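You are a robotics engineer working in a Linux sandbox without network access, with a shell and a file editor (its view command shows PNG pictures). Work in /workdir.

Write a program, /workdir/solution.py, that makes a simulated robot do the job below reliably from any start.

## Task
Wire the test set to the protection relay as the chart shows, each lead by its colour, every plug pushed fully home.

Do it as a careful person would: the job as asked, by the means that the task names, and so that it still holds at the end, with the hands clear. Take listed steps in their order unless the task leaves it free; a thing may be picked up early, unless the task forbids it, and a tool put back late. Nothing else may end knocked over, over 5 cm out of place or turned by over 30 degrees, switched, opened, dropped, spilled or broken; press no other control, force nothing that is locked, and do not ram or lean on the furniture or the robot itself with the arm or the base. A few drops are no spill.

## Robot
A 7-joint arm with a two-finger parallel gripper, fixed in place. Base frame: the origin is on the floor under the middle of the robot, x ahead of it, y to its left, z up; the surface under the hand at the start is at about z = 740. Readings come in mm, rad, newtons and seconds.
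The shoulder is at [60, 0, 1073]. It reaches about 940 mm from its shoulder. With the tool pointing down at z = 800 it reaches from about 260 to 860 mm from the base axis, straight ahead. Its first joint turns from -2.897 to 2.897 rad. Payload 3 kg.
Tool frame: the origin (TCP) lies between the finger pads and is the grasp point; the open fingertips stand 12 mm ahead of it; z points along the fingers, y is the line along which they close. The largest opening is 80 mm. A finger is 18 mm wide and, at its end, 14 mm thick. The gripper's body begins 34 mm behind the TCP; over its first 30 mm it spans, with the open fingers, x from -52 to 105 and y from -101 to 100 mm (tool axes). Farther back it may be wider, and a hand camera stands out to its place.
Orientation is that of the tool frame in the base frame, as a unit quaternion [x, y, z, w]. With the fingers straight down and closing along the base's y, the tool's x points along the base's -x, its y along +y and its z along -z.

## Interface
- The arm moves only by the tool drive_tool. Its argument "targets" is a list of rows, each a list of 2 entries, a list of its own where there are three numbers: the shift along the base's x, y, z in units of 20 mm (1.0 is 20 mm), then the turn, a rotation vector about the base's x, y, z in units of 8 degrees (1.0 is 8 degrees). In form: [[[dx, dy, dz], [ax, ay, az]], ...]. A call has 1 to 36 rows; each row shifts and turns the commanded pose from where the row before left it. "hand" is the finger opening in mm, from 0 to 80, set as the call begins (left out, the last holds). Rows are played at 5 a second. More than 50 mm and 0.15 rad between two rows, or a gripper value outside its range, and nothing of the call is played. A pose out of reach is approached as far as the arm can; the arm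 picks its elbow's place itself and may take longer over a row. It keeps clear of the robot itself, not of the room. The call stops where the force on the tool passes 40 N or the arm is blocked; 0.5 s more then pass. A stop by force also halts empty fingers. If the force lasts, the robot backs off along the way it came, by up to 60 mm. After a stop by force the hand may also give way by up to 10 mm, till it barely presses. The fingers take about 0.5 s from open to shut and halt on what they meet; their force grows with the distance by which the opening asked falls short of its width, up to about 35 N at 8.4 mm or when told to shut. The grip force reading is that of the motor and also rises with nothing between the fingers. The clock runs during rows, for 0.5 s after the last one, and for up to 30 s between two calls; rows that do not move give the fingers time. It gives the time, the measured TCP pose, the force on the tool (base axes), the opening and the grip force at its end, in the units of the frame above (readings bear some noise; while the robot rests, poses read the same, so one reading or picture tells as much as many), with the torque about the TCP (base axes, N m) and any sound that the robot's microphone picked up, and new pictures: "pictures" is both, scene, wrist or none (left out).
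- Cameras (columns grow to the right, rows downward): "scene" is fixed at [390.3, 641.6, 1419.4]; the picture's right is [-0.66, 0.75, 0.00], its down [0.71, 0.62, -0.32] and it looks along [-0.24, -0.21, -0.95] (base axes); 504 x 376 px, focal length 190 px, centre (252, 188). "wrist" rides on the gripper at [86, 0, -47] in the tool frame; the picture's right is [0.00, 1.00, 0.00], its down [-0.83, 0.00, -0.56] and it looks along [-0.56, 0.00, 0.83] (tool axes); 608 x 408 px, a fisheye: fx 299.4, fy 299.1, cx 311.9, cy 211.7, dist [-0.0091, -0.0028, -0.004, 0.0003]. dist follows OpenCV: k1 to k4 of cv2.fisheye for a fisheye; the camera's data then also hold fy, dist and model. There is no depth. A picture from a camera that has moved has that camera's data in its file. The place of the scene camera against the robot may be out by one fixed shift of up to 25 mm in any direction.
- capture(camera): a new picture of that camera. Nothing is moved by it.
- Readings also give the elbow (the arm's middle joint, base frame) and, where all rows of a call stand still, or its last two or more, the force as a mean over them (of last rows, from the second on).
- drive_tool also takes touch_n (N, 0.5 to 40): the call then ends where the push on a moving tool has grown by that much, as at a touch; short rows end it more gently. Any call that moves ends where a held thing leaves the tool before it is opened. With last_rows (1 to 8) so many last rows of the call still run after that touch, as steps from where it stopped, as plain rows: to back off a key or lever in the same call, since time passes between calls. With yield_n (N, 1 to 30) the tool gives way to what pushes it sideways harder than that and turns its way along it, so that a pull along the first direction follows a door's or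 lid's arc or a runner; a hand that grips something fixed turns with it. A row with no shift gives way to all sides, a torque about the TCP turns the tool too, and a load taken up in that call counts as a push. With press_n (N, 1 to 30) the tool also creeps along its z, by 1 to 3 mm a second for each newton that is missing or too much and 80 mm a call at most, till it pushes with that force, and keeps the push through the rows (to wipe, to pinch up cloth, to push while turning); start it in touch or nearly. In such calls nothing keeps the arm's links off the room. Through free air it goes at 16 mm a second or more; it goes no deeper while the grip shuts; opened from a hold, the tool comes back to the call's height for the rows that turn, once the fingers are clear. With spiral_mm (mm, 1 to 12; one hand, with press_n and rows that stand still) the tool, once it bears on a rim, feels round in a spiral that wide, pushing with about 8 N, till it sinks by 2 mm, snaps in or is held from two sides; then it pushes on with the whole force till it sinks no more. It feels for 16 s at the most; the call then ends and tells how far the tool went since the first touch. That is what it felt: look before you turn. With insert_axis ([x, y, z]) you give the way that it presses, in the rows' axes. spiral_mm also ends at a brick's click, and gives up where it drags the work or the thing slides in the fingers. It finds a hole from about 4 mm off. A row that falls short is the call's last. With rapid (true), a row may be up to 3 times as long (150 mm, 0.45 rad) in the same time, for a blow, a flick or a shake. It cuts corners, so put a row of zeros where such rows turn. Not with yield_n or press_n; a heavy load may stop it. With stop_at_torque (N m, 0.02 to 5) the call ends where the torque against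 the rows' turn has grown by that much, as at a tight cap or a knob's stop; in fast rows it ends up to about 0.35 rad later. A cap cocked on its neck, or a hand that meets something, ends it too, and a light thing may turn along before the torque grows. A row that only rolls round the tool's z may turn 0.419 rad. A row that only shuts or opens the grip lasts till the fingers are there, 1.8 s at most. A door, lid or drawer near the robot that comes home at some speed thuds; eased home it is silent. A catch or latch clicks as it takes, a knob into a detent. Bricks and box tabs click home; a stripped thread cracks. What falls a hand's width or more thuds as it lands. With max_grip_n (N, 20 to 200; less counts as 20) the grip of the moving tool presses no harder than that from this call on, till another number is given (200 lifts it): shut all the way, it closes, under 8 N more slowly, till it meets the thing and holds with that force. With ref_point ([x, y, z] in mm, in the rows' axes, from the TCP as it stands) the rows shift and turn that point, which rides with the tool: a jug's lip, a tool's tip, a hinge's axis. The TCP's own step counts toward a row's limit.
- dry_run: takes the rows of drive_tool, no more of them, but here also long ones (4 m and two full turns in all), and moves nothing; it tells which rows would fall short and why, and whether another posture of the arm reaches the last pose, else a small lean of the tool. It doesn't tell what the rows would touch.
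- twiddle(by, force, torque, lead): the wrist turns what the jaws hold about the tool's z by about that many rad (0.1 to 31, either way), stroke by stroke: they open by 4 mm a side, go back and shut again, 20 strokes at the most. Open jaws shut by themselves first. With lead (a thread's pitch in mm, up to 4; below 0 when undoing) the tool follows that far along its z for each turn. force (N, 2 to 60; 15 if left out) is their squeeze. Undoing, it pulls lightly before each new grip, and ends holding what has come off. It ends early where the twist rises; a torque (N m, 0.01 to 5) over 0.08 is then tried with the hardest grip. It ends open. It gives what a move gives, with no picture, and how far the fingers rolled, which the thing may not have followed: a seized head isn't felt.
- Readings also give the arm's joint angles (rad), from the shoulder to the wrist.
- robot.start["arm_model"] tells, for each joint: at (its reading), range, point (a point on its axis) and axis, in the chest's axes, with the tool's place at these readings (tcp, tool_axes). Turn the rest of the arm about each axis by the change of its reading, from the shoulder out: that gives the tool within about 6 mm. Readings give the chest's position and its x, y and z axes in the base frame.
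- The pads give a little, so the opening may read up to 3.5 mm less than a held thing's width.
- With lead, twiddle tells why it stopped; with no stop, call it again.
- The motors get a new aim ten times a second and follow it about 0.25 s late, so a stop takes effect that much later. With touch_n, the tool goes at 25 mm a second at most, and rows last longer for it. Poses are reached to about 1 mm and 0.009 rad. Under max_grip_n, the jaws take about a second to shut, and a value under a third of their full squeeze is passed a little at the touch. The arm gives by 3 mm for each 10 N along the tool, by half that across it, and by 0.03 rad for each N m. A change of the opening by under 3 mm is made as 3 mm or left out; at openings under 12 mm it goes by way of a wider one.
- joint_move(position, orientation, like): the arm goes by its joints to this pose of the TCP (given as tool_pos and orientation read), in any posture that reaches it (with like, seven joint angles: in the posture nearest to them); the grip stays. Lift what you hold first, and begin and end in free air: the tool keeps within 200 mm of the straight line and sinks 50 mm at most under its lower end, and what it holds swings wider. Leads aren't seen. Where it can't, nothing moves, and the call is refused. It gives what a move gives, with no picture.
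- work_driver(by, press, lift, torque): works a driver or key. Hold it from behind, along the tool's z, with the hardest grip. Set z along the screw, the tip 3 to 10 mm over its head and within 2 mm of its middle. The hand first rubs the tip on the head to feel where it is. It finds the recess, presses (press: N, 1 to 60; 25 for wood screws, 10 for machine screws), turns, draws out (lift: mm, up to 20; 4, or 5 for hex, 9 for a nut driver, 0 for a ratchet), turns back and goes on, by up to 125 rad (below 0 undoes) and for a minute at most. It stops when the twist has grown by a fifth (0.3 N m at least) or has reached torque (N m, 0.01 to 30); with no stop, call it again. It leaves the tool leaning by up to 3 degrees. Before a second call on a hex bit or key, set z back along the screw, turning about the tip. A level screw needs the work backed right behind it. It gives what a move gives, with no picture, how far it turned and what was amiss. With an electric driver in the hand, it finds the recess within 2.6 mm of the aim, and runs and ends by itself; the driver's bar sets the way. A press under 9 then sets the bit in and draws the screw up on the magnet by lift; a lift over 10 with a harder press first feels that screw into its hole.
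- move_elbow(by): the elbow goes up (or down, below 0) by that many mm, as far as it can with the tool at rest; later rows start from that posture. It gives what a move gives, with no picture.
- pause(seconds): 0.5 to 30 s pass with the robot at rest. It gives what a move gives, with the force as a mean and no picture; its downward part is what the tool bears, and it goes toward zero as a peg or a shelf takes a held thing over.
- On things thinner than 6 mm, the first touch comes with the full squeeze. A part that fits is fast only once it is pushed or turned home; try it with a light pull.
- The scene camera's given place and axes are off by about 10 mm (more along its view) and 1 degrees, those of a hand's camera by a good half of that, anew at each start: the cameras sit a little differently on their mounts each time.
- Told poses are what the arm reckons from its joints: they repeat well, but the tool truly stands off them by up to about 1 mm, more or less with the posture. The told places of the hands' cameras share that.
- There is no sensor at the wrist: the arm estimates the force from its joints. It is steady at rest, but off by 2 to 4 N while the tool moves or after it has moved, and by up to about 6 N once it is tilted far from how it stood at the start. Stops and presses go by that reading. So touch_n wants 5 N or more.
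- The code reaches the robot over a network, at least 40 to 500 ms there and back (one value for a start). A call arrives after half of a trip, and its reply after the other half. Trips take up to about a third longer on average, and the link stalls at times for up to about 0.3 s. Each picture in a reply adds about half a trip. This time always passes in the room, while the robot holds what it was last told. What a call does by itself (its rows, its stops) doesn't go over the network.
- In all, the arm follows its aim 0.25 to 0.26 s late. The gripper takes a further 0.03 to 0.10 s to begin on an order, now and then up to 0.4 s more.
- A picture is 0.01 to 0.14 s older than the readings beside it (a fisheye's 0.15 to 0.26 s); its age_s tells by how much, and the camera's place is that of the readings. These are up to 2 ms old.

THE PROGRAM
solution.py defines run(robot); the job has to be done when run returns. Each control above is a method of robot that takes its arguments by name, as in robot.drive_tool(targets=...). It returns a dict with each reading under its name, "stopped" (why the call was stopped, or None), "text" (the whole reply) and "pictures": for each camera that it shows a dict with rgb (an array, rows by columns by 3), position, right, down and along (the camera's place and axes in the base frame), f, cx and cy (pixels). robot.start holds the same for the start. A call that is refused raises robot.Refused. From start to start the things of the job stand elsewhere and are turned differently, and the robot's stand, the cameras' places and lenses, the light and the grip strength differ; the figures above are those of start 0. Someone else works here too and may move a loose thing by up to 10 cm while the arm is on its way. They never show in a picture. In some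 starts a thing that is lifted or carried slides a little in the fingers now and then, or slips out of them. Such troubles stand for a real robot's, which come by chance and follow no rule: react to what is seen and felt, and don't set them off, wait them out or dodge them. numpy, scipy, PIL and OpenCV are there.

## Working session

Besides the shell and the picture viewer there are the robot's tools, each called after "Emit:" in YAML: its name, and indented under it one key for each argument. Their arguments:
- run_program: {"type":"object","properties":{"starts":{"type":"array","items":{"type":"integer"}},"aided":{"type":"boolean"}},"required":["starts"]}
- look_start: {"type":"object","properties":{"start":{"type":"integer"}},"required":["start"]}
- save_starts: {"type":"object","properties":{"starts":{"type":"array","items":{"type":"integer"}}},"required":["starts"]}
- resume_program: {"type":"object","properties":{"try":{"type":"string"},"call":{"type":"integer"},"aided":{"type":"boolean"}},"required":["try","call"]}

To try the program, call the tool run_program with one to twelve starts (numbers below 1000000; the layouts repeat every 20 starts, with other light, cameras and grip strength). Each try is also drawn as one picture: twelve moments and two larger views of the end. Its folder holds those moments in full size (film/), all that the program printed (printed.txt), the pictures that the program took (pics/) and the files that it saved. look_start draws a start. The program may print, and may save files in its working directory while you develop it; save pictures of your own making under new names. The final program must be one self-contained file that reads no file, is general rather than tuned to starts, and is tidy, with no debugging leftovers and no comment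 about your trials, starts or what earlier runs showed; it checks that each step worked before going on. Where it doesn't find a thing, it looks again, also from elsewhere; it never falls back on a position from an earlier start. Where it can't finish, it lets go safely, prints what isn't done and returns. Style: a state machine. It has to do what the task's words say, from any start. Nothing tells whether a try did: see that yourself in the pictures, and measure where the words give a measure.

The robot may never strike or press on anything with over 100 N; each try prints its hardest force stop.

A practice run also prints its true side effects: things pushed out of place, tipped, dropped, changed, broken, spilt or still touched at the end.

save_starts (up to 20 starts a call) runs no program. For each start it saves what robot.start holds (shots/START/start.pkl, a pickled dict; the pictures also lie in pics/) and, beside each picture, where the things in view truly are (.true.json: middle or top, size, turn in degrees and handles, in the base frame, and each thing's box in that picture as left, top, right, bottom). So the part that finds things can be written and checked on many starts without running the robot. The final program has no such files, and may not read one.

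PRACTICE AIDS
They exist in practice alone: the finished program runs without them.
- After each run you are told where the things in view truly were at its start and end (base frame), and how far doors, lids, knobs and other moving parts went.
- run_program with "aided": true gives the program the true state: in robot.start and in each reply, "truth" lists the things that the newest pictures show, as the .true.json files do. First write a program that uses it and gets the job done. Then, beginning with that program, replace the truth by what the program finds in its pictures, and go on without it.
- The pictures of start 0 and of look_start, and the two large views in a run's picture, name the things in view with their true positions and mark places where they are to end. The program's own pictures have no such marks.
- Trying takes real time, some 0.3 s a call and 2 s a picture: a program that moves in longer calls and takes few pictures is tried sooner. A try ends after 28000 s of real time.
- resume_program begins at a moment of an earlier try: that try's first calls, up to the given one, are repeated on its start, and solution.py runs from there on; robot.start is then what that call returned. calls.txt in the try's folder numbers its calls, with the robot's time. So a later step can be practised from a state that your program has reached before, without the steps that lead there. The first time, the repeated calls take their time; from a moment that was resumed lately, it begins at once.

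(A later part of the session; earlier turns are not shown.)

```bash
cd /workdir && ls && wc -l src/* && cat src/a_head.py src/b_view.py src/c_cases.py
```

```text
__pycache__
my
pics
runs
shots
solution.py
src
start0
   96 src/a_head.py
   69 src/b_view.py
  118 src/c_cases.py
  334 src/d_plugs.py
   67 src/e_chart.py
  236 src/f_grasp.py
   80 src/g_arm.py
  447 src/h_job.py
   30 src/z_collect.py
   29 src/z_dev.py
 1506 total
"""Wire a current injection test set to a protection relay as its hook-up chart shows.

Lengths are in mm and angles in degrees, in the robot's base frame, unless said otherwise.
Only the hand camera is used; its true place on the hand is measured at the start.
"""
from dataclasses import dataclass
from functools import cached_property
from itertools import combinations, permutations, product

import cv2
import numpy as np
from scipy.optimize import least_squares
from scipy.spatial.distance import cdist
from scipy.spatial.transform import Rotation

# The leads, in the order of the test set's sockets and of the chart's rows.
COLOURS = ("red", "yellow", "blue", "black", "green", "white")

# The two instruments have the same case, with a row of six sockets in its upright front.
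BENCH_Z = 740.0
SOCKET_HEIGHT = 45.0
SOCKET_PITCH = 38.0
RING_RADIUS = 11.8
HOLE_RADIUS = 4.4
CASE_HALF_WIDTH = 128.0
CASE_DEPTH = 150.0
CASE_HEIGHT = 90.0

UP = np.array([0.0, 0.0, 1.0])


# ---------------------------------------------------------------- geometry

def heading(yaw):
    """The level unit vector at this angle from the base's x."""
    a = np.radians(yaw)
    return np.stack([np.cos(a), np.sin(a), np.zeros_like(a)], -1)


def bearing(v):
    return float(np.degrees(np.arctan2(v[1], v[0])))


def wrap(angle):
    return (angle + 180.0) % 360.0 - 180.0


def frame(yaw, pitch=0.0):
    """Axes (ahead, left, up) as columns; a positive pitch raises the first."""
    return Rotation.from_euler("ZY", [yaw, -pitch], degrees=True).as_matrix()


def hand_axes(yaw, tilt):
    """Tool axes: fingers down and leaning by tilt toward yaw, the camera behind them."""
    return frame(yaw, tilt) * [-1.0, 1.0, -1.0]


def grid(*axes):
    return np.stack(np.meshgrid(*axes, indexing="ij"), -1).reshape(-1, len(axes)).astype(float)


@dataclass
class Case:
    """An instrument: the middle of its row of sockets and the way that plugs go in."""
    centre: np.ndarray
    yaw: float

    @cached_property
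    def axes(self):
        return frame(self.yaw)

    def at(self, ahead, left, up):
        return self.centre + np.stack(np.broadcast_arrays(ahead, left, up), -1) @ self.axes.T

    def socket(self, index):
        return self.at(0.0, (2.5 - index) * SOCKET_PITCH, 0.0)

    def local(self, points):
        return (points - self.centre) @ self.axes

    def corners(self, margin=0.0):
        half = CASE_HALF_WIDTH + margin
        return self.at(*grid([-margin, CASE_DEPTH + margin], [-half, half],
                             [4.0 - SOCKET_HEIGHT - margin, CASE_HEIGHT - SOCKET_HEIGHT + margin]).T)

    def distance(self, points):
        """How far the points are from the case."""
        p = self.local(points)
        out = np.stack([np.abs(p[..., 0] - CASE_DEPTH / 2) - CASE_DEPTH / 2, np.abs(p[..., 1]) - CASE_HALF_WIDTH,
                        p[..., 2] - (CASE_HEIGHT - SOCKET_HEIGHT)], -1)
        return np.linalg.norm(np.maximum(out, 0.0), axis=-1) + np.minimum(out.max(-1), 0.0)


def between(one, other):
    """The frame in the middle between two cases' rows of sockets."""
    return Case((one.centre + other.centre) / 2, one.yaw + wrap(other.yaw - one.yaw) / 2)

# ---------------------------------------------------------------- the hand camera

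class View:
    """One picture of the fisheye hand camera. mount is the camera's shift and turn from its told place."""

    def __init__(self, picture, mount):
        self.rgb = np.asarray(picture["rgb"], np.float32)
        self.focal = np.array([picture["f"], picture["fy"]])
        self.middle = np.array([picture["cx"], picture["cy"]])
        self.distortion = picture["dist"]
        self.told_position = np.asarray(picture["position"], float)
        self.told_axes = Rotation.from_matrix(np.array([picture[k] for k in ("right", "down", "along")]).T).as_matrix()
        self.remount(mount)

    def remount(self, mount):
        self.position = self.told_position + self.told_axes @ mount[:3]
        self.axes = self.told_axes @ Rotation.from_rotvec(mount[3:], degrees=True).as_matrix()

    def stretch(self, angle):
        k, a = self.distortion, angle * angle
        return 1 + a * (k[0] + a * (k[1] + a * (k[2] + a * k[3])))

    def project(self, points):
        q = (points - self.position) @ self.axes
        radius = np.hypot(q[..., 0], q[..., 1]) + 1e-9
        angle = np.arctan2(radius, q[..., 2])
        return q[..., :2] * (angle * self.stretch(np.minimum(angle, 1.4)) / radius)[..., None] * self.focal + self.middle

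    def rays(self, pixels):
        m = (np.asarray(pixels, float) - self.middle) / self.focal
        bent = np.linalg.norm(m, axis=-1, keepdims=True) + 1e-9
        angle = bent
        for _ in range(4):
            angle = bent / self.stretch(angle)
        return np.concatenate([m * np.sin(angle) / bent, np.cos(angle)], -1) @ self.axes.T

    def on_level(self, pixels, z):
        """Where the pixels' rays come down to the height z."""
        rays = self.rays(pixels)
        return self.position + rays * (z - self.position[2]) / np.minimum(rays[..., 2:], -1e-3)

    def within(self, pixels):
        """Which pixels lie in the lit part of the picture."""
        size = np.array(self.rgb.shape[1::-1])
        return (np.all((pixels > 1) & (pixels < size - 2), -1)
                & (np.linalg.norm(pixels - self.middle, axis=-1) < 1.0 * self.focal[0]))

    def sample(self, image, points):
        """The values of a picture-sized array at points in space (a 2-d array of them)."""
        uv = self.project(points).astype(np.float32)
        return cv2.remap(image, uv[..., 0], uv[..., 1], cv2.INTER_LINEAR)

    @cached_property
    def hues(self):
        """Masks of the four saturated lead colours, which hold under any of the room's lights."""
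        hue, saturation, value = np.moveaxis(cv2.cvtColor(self.rgb, cv2.COLOR_RGB2HSV), -1, 0)
        lit = value > 30
        return {"red": lit & (saturation > 0.55) & ((hue < 17) | (hue > 335)),
                "yellow": lit & (saturation > 0.62) & (hue > 33) & (hue < 68),
                "green": lit & (saturation > 0.38) & (hue > 95) & (hue < 170),
                "blue": lit & (saturation > 0.40) & (hue > 195) & (hue < 250)}


def blob_centres(mask, smallest, largest):
    _, _, stats, centres = cv2.connectedComponentsWithStats(mask.astype(np.uint8))
    area = stats[1:, cv2.CC_STAT_AREA]
    return centres[1:][(area >= smallest) & (area <= largest)]


# ---------------------------------------------------------------- finding the instruments

def find_ring(view, case, index, radius):
    """The pixel in the middle of a socket's round edge, or None where that is not seen near its place."""
    angles = np.linspace(0, 2 * np.pi, 48, endpoint=False)
    basis = np.stack([np.cos(angles), np.sin(angles), np.ones(48)], 1)
    plane = case.axes[:, 1:].T
    spokes = basis[:, :2] @ plane
    centre = case.socket(index)
    for span in (0.45 * radius, 2.0, 1.4):
        radii = radius + np.linspace(-span, span, 41)
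        points = centre + spokes[:, None] * radii[:, None]
        if not view.within(view.project(points[:, -1])).all():
            return None
        colours = view.sample(view.rgb, points)
        step = np.linalg.norm(colours[:, 6:] - colours[:, :-6], axis=-1)
        weight = np.maximum(step - 0.6 * step.max(1, keepdims=True), 0) + 1e-9
        edge = weight @ radii[3:-3] / weight.sum(1)
        trust = np.ones(48)
        for _ in range(8):
            fit = np.linalg.lstsq(basis * trust[:, None], edge * trust, rcond=None)[0]
            trust = 1 / np.hypot(1, (edge - basis @ fit) / (0.2 * span))
        centre = centre + fit[:2] @ plane
    round_enough = np.mean(np.abs(edge - basis @ fit) < 0.5) > 0.75 and abs(fit[2] - radius) < 0.9
    return view.project(centre) if round_enough and np.median(step.max(1)) > 10 else None


def find_rings(view, case, white_last, reach=330.0):
    """{socket index: pixel}. The white ring hardly stands out from the panel, so its hole is taken."""
    found = {}
    for index in range(6):
        to_camera = case.local(view.position) - case.local(case.socket(index))
        distance = np.linalg.norm(to_camera)
        if distance < reach and -to_camera[0] > 0.3 * distance:
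            pixel = find_ring(view, case, index, HOLE_RADIUS if white_last and index == 5 else RING_RADIUS)
            if pixel is not None:
                found[index] = pixel
    return found


def case_through(points, indices):
    """The case whose sockets of these indices lie nearest to the points."""
    offsets = (2.5 - np.asarray(indices, float)) * SOCKET_PITCH
    left, centre = np.polyfit(offsets, np.asarray(points), 1)
    return Case(centre, wrap(bearing(left) - 90.0))


def confirm_case(view, case, white_last, needed):
    rings = find_rings(view, case, white_last, reach=700.0)
    if len(rings) < needed:
        return None
    return case_through(view.on_level(np.array(list(rings.values())), case.centre[2]), list(rings))


def find_test_set(view):
    """The test set, known by its red, yellow, blue and green rings in a row."""
    z = BENCH_Z + SOCKET_HEIGHT
    spots = {colour: view.on_level(blob_centres(mask, 8, 2500), z) for colour, mask in view.hues.items()}
    if min(len(found) for found in spots.values()) == 0:
        return None
    for red, green in product(spots["red"], spots["green"]):
        if abs(np.linalg.norm(red - green) - 4 * SOCKET_PITCH) > 14:
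            continue
        guess = case_through([red, green], [0, 4])
        if all(np.linalg.norm(spots[colour] - guess.socket(COLOURS.index(colour)), axis=1).min() < 9
               for colour in ("yellow", "blue")):
            case = confirm_case(view, guess, True, 3)
            if case:
                return case
    return None


def find_relay(view, test_set):
    """The relay, known by its six dark rings in a row."""
    grey = view.rgb.mean(-1)
    dark = grey < 0.62 * cv2.morphologyEx(grey, cv2.MORPH_CLOSE, np.ones((35, 35)))
    spots = view.on_level(blob_centres(dark, 40, 2500), test_set.centre[2])
    spots = spots[(np.linalg.norm(spots - test_set.centre, axis=1) < 700) & (test_set.distance(spots) > 15)]
    for first, last in permutations(spots, 2):
        if abs(np.linalg.norm(first - last) - 5 * SOCKET_PITCH) > 14:
            continue
        guess = case_through([first, last], [0, 5])
        if all(np.linalg.norm(spots - guess.socket(i), axis=1).min() < 7 for i in range(1, 5)):
            case = confirm_case(view, guess, False, 4)
            if case:
                return case
    return None


def calibrate(views, cases, mount, bench=None):
    """Fit the camera's mount and both cases to the sockets in all views, and to the bench's height if that is known.

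    Gives (mount, cases, error in px).
    """
    def unpack(x):
        return [Case(np.array([x[7 + 3 * i], x[8 + 3 * i], x[6]]), x[9 + 3 * i]) for i in range(2)]

    def misfit(x, sightings):
        fitted = unpack(x)
        errors = [x[:3] / 40, x[3:6] / 4, np.full(4, 0.0 if bench is None else 3 * (x[6] - SOCKET_HEIGHT - bench))]
        for view in views:
            view.remount(x[:6])
        for view, which, rings in sightings:
            errors.append((view.project(fitted[which].socket(np.array(list(rings)))) - list(rings.values())).ravel())
        return np.concatenate(errors)

    x = np.concatenate([mount, [cases[0].centre[2]]] + [[*case.centre[:2], case.yaw] for case in cases])
    for _ in range(4):
        misfit(x, [])
        sightings = [(view, which, find_rings(view, case, which == 0))
                     for view in views for which, case in enumerate(unpack(x))]
        sightings = [s for s in sightings if s[2]]
        x = least_squares(misfit, x, args=(sightings,), loss="soft_l1", f_scale=0.4).x
    errors = misfit(x, sightings)[10:]
    enough = all(sum(which == i and len(rings) >= 3 for _, which, rings in sightings) >= 2 for i in range(2))
    return x[:6], unpack(x), float(np.sqrt(np.mean(errors ** 2))) if enough else np.inf
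```

```bash
cd /workdir && cat src/d_plugs.py src/e_chart.py
```

```text
# ---------------------------------------------------------------- finding plugs and cords

BARE, HIDDEN = len(COLOURS), len(COLOURS) + 1   # pixel labels beside the leads' colours

# A plug along its axis, from its middle: round shroud, chamfered square body, conical tail.
PLUG_TIP, PLUG_SHOULDER, PLUG_REAR, PLUG_TAIL = 31.5, 11.5, -20.2, -31.5
PLUG_HALF = 6.0
CORD_RADIUS = 2.0


def prism(*sections):
    return np.array([[s, y, z] for s, outline in sections for y, z in outline])


def circle(radius):
    return radius * heading(np.arange(0.0, 360.0, 30.0))[:, :2]


def octagon(half, chamfer=2.0):
    return [p for a, b in product((-1, 1), (-1, 1))
            for p in ((a * half, b * (half - chamfer)), (a * (half - chamfer), b * half))]


PLUG_PARTS = (
    prism((PLUG_TIP, circle(3.8)), (PLUG_SHOULDER, circle(3.8))),
    prism((PLUG_SHOULDER, octagon(PLUG_HALF)), (PLUG_REAR + 1, octagon(PLUG_HALF)), (PLUG_REAR, octagon(PLUG_HALF - 1))),
    prism((PLUG_REAR, circle(4.4)), (PLUG_TAIL, circle(2.6))),
    prism((PLUG_TAIL, circle(CORD_RADIUS)), (PLUG_TAIL - 9, circle(CORD_RADIUS))),
)


@dataclass
class Plug:
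    colour: int
    centre: np.ndarray
    yaw: float
    pitch: float = 0.0
    match: float = 0.0

    @cached_property
    def axes(self):
        return frame(self.yaw, self.pitch)

    def at(self, along):
        return self.centre + np.multiply.outer(along, self.axes[:, 0])

    def parts(self):
        axes = self.axes
        return [self.centre + part @ axes.T for part in PLUG_PARTS]

    def distance(self, points, cord=0.0):
        """How far the points are from the plug and this length of its cord, taken as a bar as thick as its body."""
        along = np.clip((points - self.centre) @ self.axes[:, 0], PLUG_TAIL + 6 - cord, PLUG_TIP - 6)
        return np.linalg.norm(points - self.at(along), axis=-1) - PLUG_HALF


def outline_distance(view, parts, pixels):
    """Pixel distance outside (below 0: inside) the outline of convex parts, each given by its corners."""
    nearest = np.full(len(pixels), np.inf)
    for part in parts:
        corners = view.project(part)
        corners = corners[cv2.convexHull(corners.astype(np.float32), returnPoints=False)[:, 0]]
        edges = np.roll(corners, -1, 0) - corners
        normals = edges[:, ::-1] * [1, -1] / (np.linalg.norm(edges, axis=1, keepdims=True) + 1e-9)
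        nearest = np.minimum(nearest, (pixels @ normals.T - (corners * normals).sum(1)).max(1))
    return nearest


def paint(mask, view, corners, value=1):
    """Fill the outline of a convex thing; its edges are sampled because the lens bends them."""
    share = np.linspace(0, 1, 9)[:, None]
    for a, b, c in combinations(corners, 3):
        rim = np.concatenate([a + share * (b - a), b + share * (c - b), c + share * (a - c)])
        cv2.fillPoly(mask, [np.round(view.project(rim)).astype(np.int32)], value)


def finger_parts(gap):
    """The pads and the links behind them, in the tool's frame, with a margin."""
    parts = []
    for side in (-1, 1):
        inner = gap / 2 - 1.5
        parts.append(grid([-10, 10.5], [side * inner, side * (inner + 17)], [-13, 13.5]))
        parts.append(np.concatenate([grid([-12, 12], [side * (inner + 8), side * (inner + 18)], [-2]),
                                     grid([-14, 14], [side * (inner + 12), side * (inner + 42)], [-36])]))
    return parts


def label_pixels(view, cases, tool, gap):
    """Give each pixel the colour of the lead that it shows, or BARE (bench), or HIDDEN (hand, cases)."""
    height, width = view.rgb.shape[:2]
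    hidden = (~view.within(grid(range(height), range(width))[:, ::-1])).reshape(height, width).astype(np.uint8)
    position, axes = tool
    for part in finger_parts(gap) + [grid([-20, 22], [-105, 105], [-33, -40])]:
        paint(hidden, view, position + part @ axes.T)
    for case in cases:
        paint(hidden, view, case.corners(1.0))
    paint(hidden, view, np.array([case.at(ahead, 0.0, 4.0 - SOCKET_HEIGHT)
                                  for case in cases for ahead in (8.0, CASE_DEPTH)]))
    seen = hidden == 0

    level = np.log(cv2.GaussianBlur(view.rgb, (0, 0), 0.5) + 6)
    shade = level - np.median(level[seen], 0) if seen.any() else level
    for tolerance in (0.55, 0.3):
        cast = shade - shade.mean(-1, keepdims=True)
        bench = (seen & (np.abs(cast).max(-1) < 0.06) & (np.abs(shade.mean(-1)) < tolerance)).astype(np.float32)
        weight = smooth(bench)[..., None]
        shade = level - smooth(level * bench[..., None]) / np.maximum(weight, 1e-12)

    red, green, blue = np.moveaxis(shade, -1, 0)
    light, cool = shade.mean(-1), blue - red
    tests = {"yellow": (np.minimum(red, green) - blue > 0.42) & (light > -0.9),
             "red": red - green > 0.5,
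             "green": (green - red > 0.42) & (green - blue > 0.08),
             "blue": (cool > 0.72) & (blue - green > 0.2)}
    off_fringe = cv2.dilate(np.any(list(tests.values()), 0).astype(np.uint8), np.ones((5, 5))) == 0
    tests = {"white": off_fringe & (light > 0.0) & (cool > 0.07) & (cool + 0.3 * light > 0.17),
             "black": off_fringe & (light < -0.22) & (np.clip(5 * cool, -0.1, 0.8) - light > 1.0), **tests}
    labels = np.full((height, width), BARE, np.uint8)
    labels[off_fringe & (cool > 0.14)] = HIDDEN
    for colour, test in tests.items():
        labels[test] = COLOURS.index(colour)
    labels[~seen] = HIDDEN
    return labels


def smooth(image):
    """A blur that is mostly local but reaches far where there is nothing near."""
    small = cv2.resize(image, None, fx=0.25, fy=0.25, interpolation=cv2.INTER_AREA)
    small = cv2.GaussianBlur(small, (0, 0), 3) + 0.01 * cv2.GaussianBlur(small, (0, 0), 25)
    return cv2.resize(small, image.shape[1::-1])


def labels_at(view, points):
    """The labels of the pixels that show these points."""
    pixels = np.round(view.project(points)).astype(int)
    inside = view.within(pixels)
    pixels = np.where(inside[..., None], pixels, 0)
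    return np.where(inside, view.labels[pixels[..., 1], pixels[..., 0]], HIDDEN)


def steep_labels(views, points):
    """labels_at for each view; HIDDEN where a view meets the points too flatly to tell."""
    votes = []
    for view in views:
        way = view.position - points
        votes.append(np.where(way[..., 2] > 0.6 * np.linalg.norm(way, axis=-1), labels_at(view, points), HIDDEN))
    return np.stack(votes)


def evidence_round(view, plug, margin):
    """The pixels on and round a plug that show bench or its colour, and which of them show its colour."""
    parts = plug.parts()
    corners = view.project(np.concatenate(parts))
    scale = view.focal[0] / np.linalg.norm(plug.centre - view.position)
    stride = max(1, int(scale / 1.3))
    low = np.maximum(corners.min(0) - margin * scale, 0).astype(int)
    high = np.minimum(corners.max(0) + margin * scale, view.labels.shape[::-1]).astype(int)
    pixels = grid(range(low[0], high[0], stride), range(low[1], high[1], stride))
    distance = outline_distance(view, parts, pixels) / scale
    labels = view.labels[tuple(pixels[:, ::-1].astype(int).T)]
    known = (distance < margin) & ((labels == plug.colour) | (labels == BARE))
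    share_seen = known[distance < 0].mean() if (distance < 0).any() else 0.0
    return pixels[known], (labels == plug.colour)[known].astype(float), scale, share_seen


def fit_plug(views, guess, moves, stiffness):
    """Fit a plug's outline to the views. moves: the allowed changes of (x, y, z, yaw, pitch), one a row.

    How far its colour bleeds over the outline is fitted too, or that would be taken for nearness.
    """
    def moved(x):
        change = x[:-1] @ moves
        return Plug(guess.colour, guess.centre + change[:3], guess.yaw + change[3], guess.pitch + change[4])

    def misfit(x, evidence, blur):
        parts = moved(x).parts()
        errors = [np.clip(0.5 - (outline_distance(view, parts, pixels) - x[-1]) / (blur * scale), 0, 1) - own
                  for view, (pixels, own, scale, _) in zip(views, evidence)]
        return np.concatenate(errors + [x * [*stiffness, 2.0]])

    x = np.zeros(len(moves) + 1)
    for margin, blur in ((6.0, 4.0), (3.0, 1.5)):
        evidence = [evidence_round(view, moved(x), margin) for view in views]
        step = least_squares(lambda dx: misfit(x + dx - 1, evidence, blur), np.ones(len(x)),
                             diff_step=0.05, xtol=0.01, ftol=1e-3, max_nfev=15)
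        x = x + step.x - 1
    plug = moved(x)
    plug.match = outline_match(views, plug)
    return plug


def outline_match(views, plug):
    """The overlap (0 to 1) of a plug's outline with its colour, lessened where little of it is seen."""
    both = either = 0.0
    shares = []
    for view in views:
        pixels, own, scale, share_seen = evidence_round(view, plug, 3.0)
        inside = outline_distance(view, plug.parts(), pixels) < 0
        both += (inside * own).sum()
        either += np.maximum(inside, own).sum()
        shares.append(share_seen)
    return both / max(either, 1.0) * min(1.0, max(shares) / 0.6)


def plug_pattern():
    """Places (along, across) on a plug seen from above, and just beside it, with their weights."""
    places = grid(np.arange(-42.0, 41.0, 2.0), np.arange(-11.0, 11.1, 2.0))
    along, across = places[:, 0], np.abs(places[:, 1])
    radius = np.select([along > PLUG_TIP, along > PLUG_SHOULDER, along > PLUG_REAR, along > PLUG_TAIL],
                       [-9.0, 3.8, PLUG_HALF, 3.3], CORD_RADIUS)
    on = across < radius
    beside = (across > radius + 2.5) & (across < np.maximum(radius, 0) + 7) & (np.abs(along - PLUG_TIP) > 3)
    return places[on], places[beside]


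def plug_guesses(views, colour, region, cell=2.0):
    """Poses at which a plug of this colour may lie. region: a 2-d array of points at a lying plug's height."""
    votes = steep_labels(views, region)
    bare = (votes == BARE).any(0)
    own = (votes == colour).any(0) & ~bare
    covered = ~own & ~bare
    density = cv2.GaussianBlur(own.astype(np.float32), (0, 0), 5 / cell)
    amid_bench = cv2.GaussianBlur(bare.astype(np.float32), (0, 0), 14 / cell) > 0.25
    cores = amid_bench & (density > 0.4) & (density == cv2.dilate(density, np.ones((9, 9))))
    on, beside = plug_pattern()
    yaws = np.arange(0.0, 360.0, 7.5)
    turns = np.stack([heading(yaws)[:, :2], heading(yaws + 90)[:, :2]], 1)
    shifts = grid(range(-7, 8), range(-7, 8)).astype(int)
    filled, own = np.pad(own + 0.5 * covered, 40), np.pad(own, 40)
    row_way = bearing(region[1, 0] - region[0, 0])

    def mean_over(image, cells, places):
        offsets = np.round(places @ turns / cell).astype(int)
        return image[cells[:, None, None, 0] + offsets[..., 0], cells[:, None, None, 1] + offsets[..., 1]].mean(-1)

    guesses = []
    for core in np.argwhere(cores)[np.argsort(-density[cores])[:10]]:
        cells = core + shifts + 40
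        cells = cells[filled[cells[:, 0], cells[:, 1]] > 0]
        score = mean_over(filled, cells, on) - 0.8 * mean_over(own, cells, beside)
        best, turn = np.unravel_index(score.argmax(), score.shape)
        if score[best, turn] > 0.5:
            row, column = np.clip(cells[best] - 40, 0, np.array(region.shape[:2]) - 1)
            guesses.append(Plug(colour, region[row, column], wrap(row_way + yaws[turn]), match=score[best, turn]))
    return distinct(guesses)


def distinct(plugs):
    kept = []
    for plug in sorted(plugs, key=lambda p: -p.match):
        if all(other.distance(plug.at(-4.0)) > 2 for other in kept):
            kept.append(plug)
    return kept


def settle_plug(views, guess, most=2):
    """The best fit of a lying plug near the guess, pointing either way, to the most nearest views."""
    views = sorted((v for v in views if evidence_round(v, guess, 1.0)[3] > 0.3),
                   key=lambda v: np.linalg.norm(v.position - guess.centre))[:most]
    if not views:
        return Plug(guess.colour, guess.centre, guess.yaw)
    turned = Plug(guess.colour, guess.at(PLUG_SHOULDER + PLUG_REAR), wrap(guess.yaw + 180), -guess.pitch)
    free = [0, 1, 2, 3, 4] if len(views) > 1 else [0, 1, 3]
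    stiffness = np.array([0.02, 0.02, 0.5, 0.02, 0.4])[free]
    return max((fit_plug(views, g, np.eye(5)[free], stiffness) for g in (guess, turned)), key=lambda p: p.match)


def find_plugs(views, colour, region, count):
    """Up to count plugs of this colour that lie in the region, on the bench or else on a heap of cords."""
    found = []
    for lift in (0.0, 10.0, 20.0):
        guesses = [guess for guess in plug_guesses(views, colour, region + lift * UP)
                   if all(plug.distance(guess.centre) > 3 for plug in found)]
        fitted = [settle_plug(views, guess) for guess in guesses[:4]]
        found = distinct(found + [plug for plug in fitted if plug.match > 0.62 and plug.centre[2] < region[0, 0, 2] + 30])
        if len(found) >= count:
            break
    return found[:count]


CORD_STEP = 5.0


def trace_cord(views, plug, bench, length):
    """Points CORD_STEP apart along the cord that leaves a plug, as far as it can be followed."""
    penalties = []
    for view in views:
        own = (view.labels == plug.colour).astype(np.uint8)
        off = cv2.distanceTransform(1 - own, cv2.DIST_L2, 3)
        depth = cv2.distanceTransform(own, cv2.DIST_L2, 3)
        penalty = np.minimum(0.3 + 0.4 * off, np.where(view.labels == BARE, 2.0, 0.8))
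        penalties.append(np.where(own, 0.3 - 0.15 * np.minimum(depth, 2.0), penalty).astype(np.float32) - 0.8)
    turns, climbs = grid([-27, -16, -7, 0, 7, 16, 27], [-2.5, 0, 2.5]).T
    paths, yaws, costs = plug.at(np.array([[PLUG_TAIL]])), np.array([plug.yaw + 180.0]), np.zeros(1)
    for _ in range(int(length / CORD_STEP)):
        yaw = yaws[:, None] + turns
        tips = paths[:, -1:] + CORD_STEP * heading(yaw) + np.outer(climbs, UP)
        tips[..., 2] = np.maximum(tips[..., 2], bench + CORD_RADIUS)
        cost = costs[:, None] + (turns / 27) ** 2 * 0.7 + 0.06 * np.abs(climbs) + 0.006 * (tips[..., 2] - bench)
        for view, penalty in zip(views, penalties):
            cost += view.sample(penalty, tips)
        if paths.shape[1] > 4:
            retraced = np.linalg.norm(tips[:, :, None] - paths[:, None, :-4], axis=-1).min(-1) < 3.5
            cost += 2.0 * retraced
        order = np.argsort(cost.ravel())
        states = np.column_stack([tips.reshape(-1, 3) / [1.5, 1.5, 2.5], yaw.ravel() / 10]).round()[order]
        keep = order[np.sort(np.unique(states, axis=0, return_index=True)[1])[:120]]
        paths = np.concatenate([paths[keep // len(turns)], tips.reshape(-1, 1, 3)[keep]], 1)
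        yaws, costs = yaw.ravel()[keep], cost.ravel()[keep]
    seen = np.flatnonzero(np.any([labels_at(view, paths[0]) == plug.colour for view in views], 0))
    seen = np.append(0, seen)
    breaks = np.flatnonzero(np.diff(seen) * CORD_STEP > 70)
    return paths[0, :seen[breaks[0] if len(breaks) else -1] + 1]


def covers(views, colour, cord):
    """{colour of a lead that lies over this cord: how far along the cord it first does}."""
    along = np.arange(0.0, CORD_STEP * (len(cord) - 1), 1.0)
    points = np.stack([np.interp(along, CORD_STEP * np.arange(len(cord)), axis) for axis in cord.T], 1)
    round_about = np.concatenate([radius * heading(np.arange(0.0, 360.0, 15.0)) for radius in (3.5, 6.0)])
    votes = np.stack([labels_at(view, points) for view in views])
    distances = np.stack([np.linalg.norm(points - view.position, axis=1) for view in views])
    nearest = np.where(votes == HIDDEN, np.inf, distances).argmin(0)
    labels = votes[nearest, np.arange(len(points))]
    # Black and white are not told next to a strong colour, so a gap in them proves nothing.
    covered = (labels != colour) & (labels < (BARE if COLOURS[colour] in ("black", "white") else HIDDEN))
    found = {}
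    for i in np.flatnonzero(covered[1:] & covered[:-1]):
        others = labels_at(views[nearest[i]], points[i] + round_about)
        others = others[(others != colour) & (others < BARE)]
        if len(others) >= 3:
            found.setdefault(int(np.bincount(others).argmax()), along[i])
    return found

# ---------------------------------------------------------------- reading the chart

def glyph(patch):
    """The dark figure nearest the middle of a light patch, centred and brought to one height; None if there is none."""
    paper = cv2.morphologyEx(patch, cv2.MORPH_CLOSE, np.ones((21, 21)))
    ink = 1 - patch / np.maximum(paper, 1)
    count, labels, stats, centres = cv2.connectedComponentsWithStats((ink > max(0.25, 0.5 * ink.max())).astype(np.uint8))
    tall = [i for i in range(1, count) if 0.3 < stats[i, 3] / len(patch) < 0.9]
    if not tall:
        return None
    left, top, width, height, _ = stats[min(tall, key=lambda i: np.linalg.norm(centres[i] - np.array(patch.shape[::-1]) / 2))]
    scale = 24 / height
    warp = np.array([[scale, 0, 14 - scale * (left + width / 2)], [0, scale, 14 - scale * (top + height / 2)]])
    figure = cv2.GaussianBlur(cv2.warpAffine(ink, warp, (28, 28)), (0, 0), 1.0).ravel()
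    figure -= figure.mean()
    return figure / np.linalg.norm(figure)


def relay_numerals(view, relay):
    """The figures printed over the relay's six sockets."""
    up, left = np.meshgrid(np.linspace(36, 13, 64), np.linspace(12, -12, 64), indexing="ij")
    return [glyph(view.sample(view.rgb, relay.at(0.0, left + (2.5 - i) * SOCKET_PITCH, up)).mean(-1))
            for i in range(6)]


def chart_numerals(view, yaw):
    """The figures in the chart's relay column, row by row, or None where the chart is not found."""
    across, up = np.meshgrid(np.linspace(1, -1, 1000), np.linspace(0.7, -0.7, 700))
    points = view.position + np.stack([np.ones_like(up), across, up], -1) @ frame(yaw, -20.0).T
    grey = view.sample(view.rgb, points).mean(-1)
    bars = [coloured_bars(view.sample(view.hues[c].astype(np.float32), points) > 0.5) for c in view.hues]
    rows = [COLOURS.index(c) for c in view.hues]
    sheet = np.array([(x, 40 * (row + y)) for row in rows for x, y in ((0, -0.4), (200, -0.4), (200, 0.4), (0, 0.4))])
    for found in product(*bars):
        corners = np.concatenate(found)
        mapping, _ = cv2.findHomography(sheet, corners)
        if mapping is None or np.abs(cv2.perspectiveTransform(sheet[None], mapping)[0] - corners).max() > 7:
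            continue
        patches = []
        for row in range(6):
            x, y = np.meshgrid(np.linspace(215, 285, 130), 40 * (row + np.linspace(-0.6, 0.6, 64)))
            uv = cv2.perspectiveTransform(np.stack([x, y], -1), mapping).astype(np.float32)
            patches.append(cv2.remap(grey, uv[..., 0], uv[..., 1], cv2.INTER_LINEAR))
        return [glyph(patch) for patch in patches]
    return None


def coloured_bars(mask):
    """The corners (clockwise from the top left) of the long level bars in a mask."""
    mask = cv2.morphologyEx(mask.astype(np.uint8), cv2.MORPH_CLOSE, np.ones((3, 41)))
    bars = []
    for contour in cv2.findContours(mask, cv2.RETR_EXTERNAL, cv2.CHAIN_APPROX_NONE)[0]:
        points = contour[:, 0].astype(float)
        if np.ptp(points[:, 0]) > 90 and np.ptp(points[:, 0]) > 2.5 * np.ptp(points[:, 1]):
            bars.append(points[np.argmax(points @ np.array([[-1, 1, 1, -1], [-1, -1, 1, 1]]), 0)])
    return sorted(bars, key=lambda bar: bar[0, 0] - bar[1, 0])[:4]


def match_numerals(chart, relay):
    """For each row of the chart the relay socket that bears the same figure; None if any is in doubt."""
    if chart is None or any(figure is None for figure in chart + relay):
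        return None
    likeness = np.array(chart) @ np.array(relay).T
    sockets = likeness.argmax(1)
    return sockets.tolist() if len(set(sockets)) == 6 and likeness.max(1).min() > 0.6 else None
```

```bash
cd /workdir && cat src/f_grasp.py src/g_arm.py
```

```text
# ---------------------------------------------------------------- choosing a grip

CAMERA_PLACE = np.array([86.3, 0.0, -47.3])     # in the tool's frame
TILT = 12.0             # the usual lean: lifts the hand's front over the cases, keeps the camera off the bench
HOME_DEPTH = 13.5       # from the panel to the middle of a plug that is fully home
CORD_LENGTH = 450.0
MOVE_COST = 7.0         # of a grip that only serves to move a plug to a better place
HAND_BODY = np.concatenate([
    grid([-24, 0, 24], np.linspace(-101, 101, 21), [-34]),
    grid([-30, 30], np.linspace(-101, 101, 11), [-60, -90]),
    grid([-52], [-30, 0, 30], [-55, -90]),
    grid([72, 96], [-18, 0, 18], [-40]), grid([106], [-18, 0, 18], [-54, -75])])


def fingertip_drop(tilt):
    """How far the fingers' lowest edge lies under the TCP."""
    return 12 * np.cos(np.radians(tilt)) + 9 * abs(np.sin(np.radians(tilt)))


def finger_points(gap):
    """Points on the outside of both fingers, in the tool's frame."""
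    one = np.concatenate([grid([-9, 0, 9], [0, 7, 14], [12, 0]), grid([-10, 10], [12, 19, 26], [-16]),
                          grid([-11, 11], [20, 29, 38], [-30])]) + [0, gap / 2, 0]
    return np.concatenate([one, one * [1, -1, 1]])


def seated_plug(colour, case, index):
    return Plug(colour, case.socket(index) - HOME_DEPTH * heading(case.yaw), case.yaw)


def same_plug(one, other):
    return other is not None and one.colour == other.colour and np.linalg.norm(one.centre - other.centre) < 11


def hangs_over(home, point):
    """Whether a plug seated at home, with the stiff start of its cord, would keep the fingers from this point."""
    ahead, left, _ = (point - home.centre) @ home.axes
    return ahead > -100 and abs(left) < 46


@dataclass
class Grip:
    plug: Plug
    point: np.ndarray       # the place on the lead that comes between the fingers
    along: float            # how far that is along the lead from the plug's middle, toward its tip
    yaw: float
    tilt: float
    gap: float
    position: np.ndarray    # of the TCP
    cost: float
    direct: bool = False    # fit to put the plug in with
    pull_back: float = 0.0  # how far to draw the plug out from under cords before lifting it

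    @property
    def axes(self):
        return hand_axes(self.yaw, self.tilt)

    @property
    def on_cord(self):
        return self.along < PLUG_TAIL

    @property
    def widths(self):
        """The least and the most that the opening may read when the fingers hold what they should."""
        if self.on_cord:
            return 1.2, 5.2
        return (10.3, 12.8) if PLUG_REAR < self.along < PLUG_SHOULDER else (3.0, 12.8)


class Clutter:
    """What lies on the bench and sticks out of the cases, as far as the hand has to mind it."""

    def __init__(self, views, loose, seated, cases, bench, failed):
        self.views, self.loose, self.seated, self.cases, self.bench = views, loose, seated, cases, bench
        self.failed = failed
        self.middle = between(*cases)

    def cords_near(self, points, margin):
        """The places round these points (2 mm apart) over which there is a cord, each at the least height it can have.

        Gives them with their colours. Loose plugs are left out.
        """
        low, high = points.min(0) - margin, points.max(0) + margin
        places = grid(np.arange(low[0], high[0], 2.0), np.arange(low[1], high[1], 2.0), [self.bench])
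        places = places[cdist(places[:, :2], points[:, :2]).min(1) < margin]
        cells = places[:, None] + np.outer([2.0, 6.0, 10.0, 14.0, 19.0, 24.0, 30.0, 36.0, 42.0], UP)
        votes = steep_labels(self.views, cells)
        for plug in self.loose:
            if plug.match > 0 and plug.distance(points).min() < margin + 60:
                nearest = min(self.views, key=lambda view: np.linalg.norm(view.position - plug.centre))
                for view, vote in zip(self.views, votes):
                    mine = vote == plug.colour
                    rim = 2.0 * view.focal[0] / np.linalg.norm(view.position - plug.centre)
                    mine[mine] = outline_distance(view, plug.parts(), view.project(cells[mine])) < rim
                    vote[mine] = BARE if view is nearest else HIDDEN
        taken = (votes < BARE).any(0) & ~(votes == BARE).any(0)
        rows = np.flatnonzero(taken.any(1))
        levels = taken[rows].argmax(1)
        votes = votes[:, rows, levels]
        return cells[rows, levels], votes[(votes < BARE).argmax(0), np.arange(len(rows))]

    def clearance(self, position, axes, gap, without):
        """How far the hand, coming straight down to this pose, stays from the cases and from plugs."""
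        points = position + np.concatenate([HAND_BODY, finger_points(gap)]) @ axes.T
        room = min(case.distance(points).min() for case in self.cases) - 2.0
        for plug in self.seated + self.loose:
            if np.linalg.norm(plug.centre - position) < 170 and not same_plug(plug, without):
                raised = points.copy()
                raised[:, 2] = np.maximum(points[:, 2], plug.centre[2])
                stiff_cord = 22.0 if plug.centre[2] > self.bench + 30 else 0.0
                room = min(room, plug.distance(raised, stiff_cord).min())
        return room

    def within_reach(self, point, yaw):
        turn = wrap(yaw - self.middle.yaw)
        return (-100 < turn < 150 and -110 < turn + wrap(self.middle.yaw - bearing(point)) < 170
                and 290 < np.linalg.norm(point[:2]) < 870)

    def grip_at(self, plug, point, along, yaw, tilt, gap, lowest, cords):
        """The grip whose fingertips come down to the height lowest, costed by what is in their way; None if none fits."""
        if not self.within_reach(point, yaw):
            return None
        axes = hand_axes(yaw, tilt)
        position = point + axes[:, 2] * (lowest + fingertip_drop(tilt) - point[2]) / axes[2, 2]
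        room = self.clearance(position, axes, gap, plug)
        if room < 0.5:
            return None
        x, y, _ = np.abs((cords - point) @ frame(yaw)).T
        height = cords[:, 2] - lowest
        beside = np.where(x < 11.5, y - gap / 2, np.inf)
        weights = np.select([beside < 0.5, beside < 14, beside < 4 + 0.85 * height],
                            [0.5, np.where(height > 7, 0.16, 0.05), 0.05])
        cost = (weights.sum() + max(0.0, 3 - room) + 0.06 * abs(tilt - TILT) + 0.01 * abs(wrap(yaw - self.middle.yaw))
                + sum(8.0 for place in self.failed if np.linalg.norm(place - point) < 9))
        return Grip(plug, point, along, yaw, tilt, gap, position, cost)

    def plug_grips(self, plug):
        """The ways to take a lying plug itself, the best first."""
        cords, _ = self.cords_near(plug.at(np.array([-25.0, 0.0, 25.0])), 52.0)
        on_plug = (cords - plug.centre) @ frame(plug.yaw)
        across = on_plug[(np.abs(on_plug[:, 1]) < 4) & (on_plug[:, 0] < PLUG_TIP + 2), 0]
        found = []
        for along, backward, skew, (tilt, play) in product((-10.0, -13.0, -7.0, -4.0, -1.0, 4.0, -18.0, -26.0, 21.0),
                                                           (0, 180), (0, -8, 8, -16, 16, -25, 25),
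                                                           ((TILT, 8.0), (TILT, 5.0), (20.0, 7.0))):
            width = 2 * PLUG_HALF if -29 < along < 20 else 8.0
            gap = width / np.cos(np.radians(skew)) + 20 * np.tan(np.radians(abs(skew))) + play
            point = plug.at(along)
            lowest = max(self.bench, point[2] - PLUG_HALF - 3) + 0.8
            grip = self.grip_at(plug, point, along, wrap(plug.yaw + skew + backward), tilt, gap, lowest, cords)
            if grip:
                ahead = across[across > along]
                grip.direct = -13 <= along <= -1 and not backward
                grip.pull_back = PLUG_TIP + 8 - ahead.min() if len(ahead) > 2 else 0.0
                grip.cost += 0.08 * abs(skew) + 0.3 * (8 - play) + 0.03 * grip.pull_back
                grip.cost += 0.12 * abs(along + 9) if grip.direct else MOVE_COST + 0.05 * abs(along + 4)
                found.append(grip)
        return sorted(found, key=lambda grip: grip.cost)

    def cord_grips(self, plug, cord, lengths):
        """The ways to take the cord that leads to a plug. lengths: how far each of its points is from the plug."""
        if len(cord) < 5:
            return []
        cords, colours = self.cords_near(cord, 50.0)
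        seen = np.sum([labels_at(view, cord) == plug.colour for view in self.views], 0)
        found = []
        for i in range(1, len(cord) - 2, 2):
            if seen[i - 1:i + 2].min() < 2 or cord[i, 2] > self.bench + 28:
                continue
            itself = (colours == plug.colour) & (cdist(cords[:, :2], cord[max(i - 4, 0):i + 5, :2]).min(1) < 4.4)
            others = cords[~itself & (np.linalg.norm(cords - cord[i], axis=1) < 70)]
            way = bearing(cord[max(i - 2, 0)] - cord[i + 2])
            lowest = max(self.bench - 0.5, cord[i, 2] - 9)
            for backward, skew, tilt in product((0, 180), (0, -20, 20), (6.0, 16.0)):
                grip = self.grip_at(plug, cord[i], PLUG_TAIL - lengths[i], wrap(way + skew + backward), tilt,
                                    13 + 0.35 * abs(skew), lowest, others)
                if grip:
                    grip.cost += MOVE_COST + 1.5 + 0.05 * abs(skew) + 0.02 * lengths[i]
                    found.append(grip)
        return found

    def grips(self, plug, partner):
        """All ways to take hold of a loose plug, the best first. partner: the lead's other plug, if that is known."""
        found = self.plug_grips(plug) if plug.match > 0 else []
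        if not found or found[0].cost > MOVE_COST + 1.5:
            if plug.match > 0:
                cord = trace_cord(self.views, plug, self.bench, 220.0)
                found += self.cord_grips(plug, cord, CORD_STEP * np.arange(len(cord)))
            if partner is not None and min([grip.cost for grip in found], default=np.inf) > MOVE_COST + 5:
                cord = trace_cord(self.views, partner, self.bench, CORD_LENGTH - 60)
                lengths = CORD_LENGTH - CORD_STEP * np.arange(len(cord))
                found += self.cord_grips(plug, cord[lengths < 250][::-1], lengths[lengths < 250][::-1])
        return sorted(found, key=lambda grip: grip.cost)

    def resting_place(self, grip, start, tether):
        """Where to take the gripped point from start, and the hand's yaw there, to leave the plug free to be picked up.

        A plug that is held by its cord trails behind. tether: the lead's other plug, if that is seated.
        """
        plug, middle = grip.plug, self.middle
        targets = middle.at(*grid(np.arange(-420.0, -79.0, 12.0), np.arange(-300.0, 381.0, 12.0), [0]).T)
        targets[:, 2] = self.bench + (CORD_RADIUS if grip.on_cord else PLUG_HALF)
        shifts = np.linalg.norm((targets - start)[:, :2], axis=1)
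        if grip.on_cord:
            span = np.linalg.norm((plug.centre - grip.point)[:2])
            ways = (plug.centre - targets) * [1, 1, 0]
            pulled = np.linalg.norm(ways, axis=1) - span
            yaws = np.degrees(np.arctan2(ways[:, 1], ways[:, 0]))
            hands = middle.yaw + np.clip(wrap(grip.yaw - middle.yaw) + wrap(yaws - bearing(plug.centre - grip.point)), -80, 120)
            costs = 0.3 * np.maximum(35 - pulled, 0) + 0.04 * (shifts - pulled)
        else:
            span = -grip.along
            backward = abs(wrap(grip.yaw - plug.yaw)) > 90
            hands = np.full(len(targets), middle.yaw + 125.0 * backward)
            yaws = hands + 180.0 * backward
            costs = np.zeros(len(targets))
        centres = targets + span * heading(yaws)
        ahead, left, _ = middle.local(centres).T
        costs += (0.015 * shifts + 0.2 * np.maximum(ahead + np.where(np.abs(left) < 300, 135, 90), 0)
                  + 0.3 * np.maximum(-290 - ahead, 0) + 0.05 * np.maximum(np.abs(wrap(yaws - middle.yaw)) - 60, 0)
                  + 0.5 * np.maximum(310 - np.linalg.norm(targets[:, :2], axis=1), 0))
        if tether is not None:
            costs += 0.3 * np.maximum(np.linalg.norm(targets - tether.centre, axis=1) - CORD_LENGTH - grip.along + 30, 0)
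        best = np.argsort(costs)[:200]
        cords, colours = self.cords_near(centres[best], 45.0)
        cords = cords[colours != plug.colour]
        for i in best:
            x, y, _ = ((cords - centres[i]) @ frame(yaws[i])).T
            costs[i] += 0.08 * np.sum((np.abs(x + 8) < 18) & (np.abs(y) < 27)) + 0.06 * np.sum((np.abs(x) < 35) & (np.abs(y) < 8))
            costs[i] += 50 * (self.clearance(targets[i] + 9 * UP, hand_axes(hands[i], grip.tilt), 24.0, plug) < 3)
            costs[i] += sum(20 for other in self.loose if not same_plug(other, plug)
                            and other.distance(centres[i] + np.outer([-25, -10, 5, 25], heading(yaws[i]))).min() < 24)
        i = best[costs[best].argmin()]
        return targets[i], hands[i]

# ---------------------------------------------------------------- the arm

STILL = [[0.0, 0.0, 0.0], [0.0, 0.0, 0.0]]


class Arm:
    """Straight moves of the tool through given poses, and the newest readings."""

    def __init__(self, robot):
        self.robot = robot
        self.reply = robot.start

    @property
    def position(self):
        return np.array(self.reply["tool_pos"], float)

    @property
    def axes(self):
        return Rotation.from_quat(self.reply["orientation"]).as_matrix()

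    @property
    def gap(self):
        return self.reply["finger_gap"]

    def drive(self, rows, **options):
        self.reply = self.robot.drive_tool(targets=rows, **options)
        return not self.reply["stopped"]

    def rows_to(self, poses, step):
        position, axes, rows = self.position, self.axes, []
        for goal, goal_axes in poses:
            goal_axes = axes if goal_axes is None else goal_axes
            shift = goal - position
            turn = Rotation.from_matrix(goal_axes @ axes.T).as_rotvec(degrees=True)
            count = int(np.ceil(max(np.linalg.norm(shift) / step, np.linalg.norm(turn) / 7.5, 1)))
            rows += [[(shift / count / 20).tolist(), (turn / count / 8).tolist()]] * count
            position, axes = goal, goal_axes
        return rows

    def move(self, *poses, step=40.0, settle=0, **options):
        """Go through the poses (position, axes or None) at step mm a row. True if the tool got there."""
        rows = self.rows_to(poses, step) + [STILL] * settle
        while len(rows) > 36:
            if not self.drive(rows[:30], **{k: v for k, v in options.items() if k != "pictures"}):
                return False
            rows = rows[30:]
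        return self.drive(rows, **options) and np.linalg.norm(self.position - poses[-1][0]) < 4

    def swing_to(self, position, axes):
        """Go by the joints, in free air, into the posture with the elbow up."""
        turn = np.radians(bearing(position))
        roll = np.radians(-wrap(bearing(axes[:, 1]) - 90 - bearing(position)))
        try:
            self.reply = self.robot.joint_move(position=position.tolist(), like=[turn, 0.3, 0.0, 2.1, 0.0, 0.7, roll],
                                               orientation=Rotation.from_matrix(axes).as_quat().tolist())
        except self.robot.Refused:
            self.move((position, axes))

    def elbow_astray(self):
        joints = self.reply["joint angles"]
        return abs(joints[2]) > 0.7 or abs(wrap(np.degrees(joints[0]) - bearing(self.position))) > 40

    def heard(self, sound):
        return any(line.startswith("heard") and sound in line for line in self.reply["text"].splitlines())

    def push(self, way, force, **options):
        """Press along way with this force. True if something snapped in."""
        self.drive([STILL] * 9, press_n=force, insert_axis=way.tolist(), **options)
        return self.heard("snap")

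    def set_gap(self, gap):
        self.drive([STILL] * 2, hand=gap)

    def picture_from(self, *poses, **options):
        self.move(*poses, settle=2, pictures="wrist", **options)
        if self.reply["stopped"] or "wrist" not in (self.reply.get("pictures") or {}):
            self.reply = {**self.reply, **self.robot.capture(camera="wrist")}
        return self.reply["pictures"]["wrist"]
```

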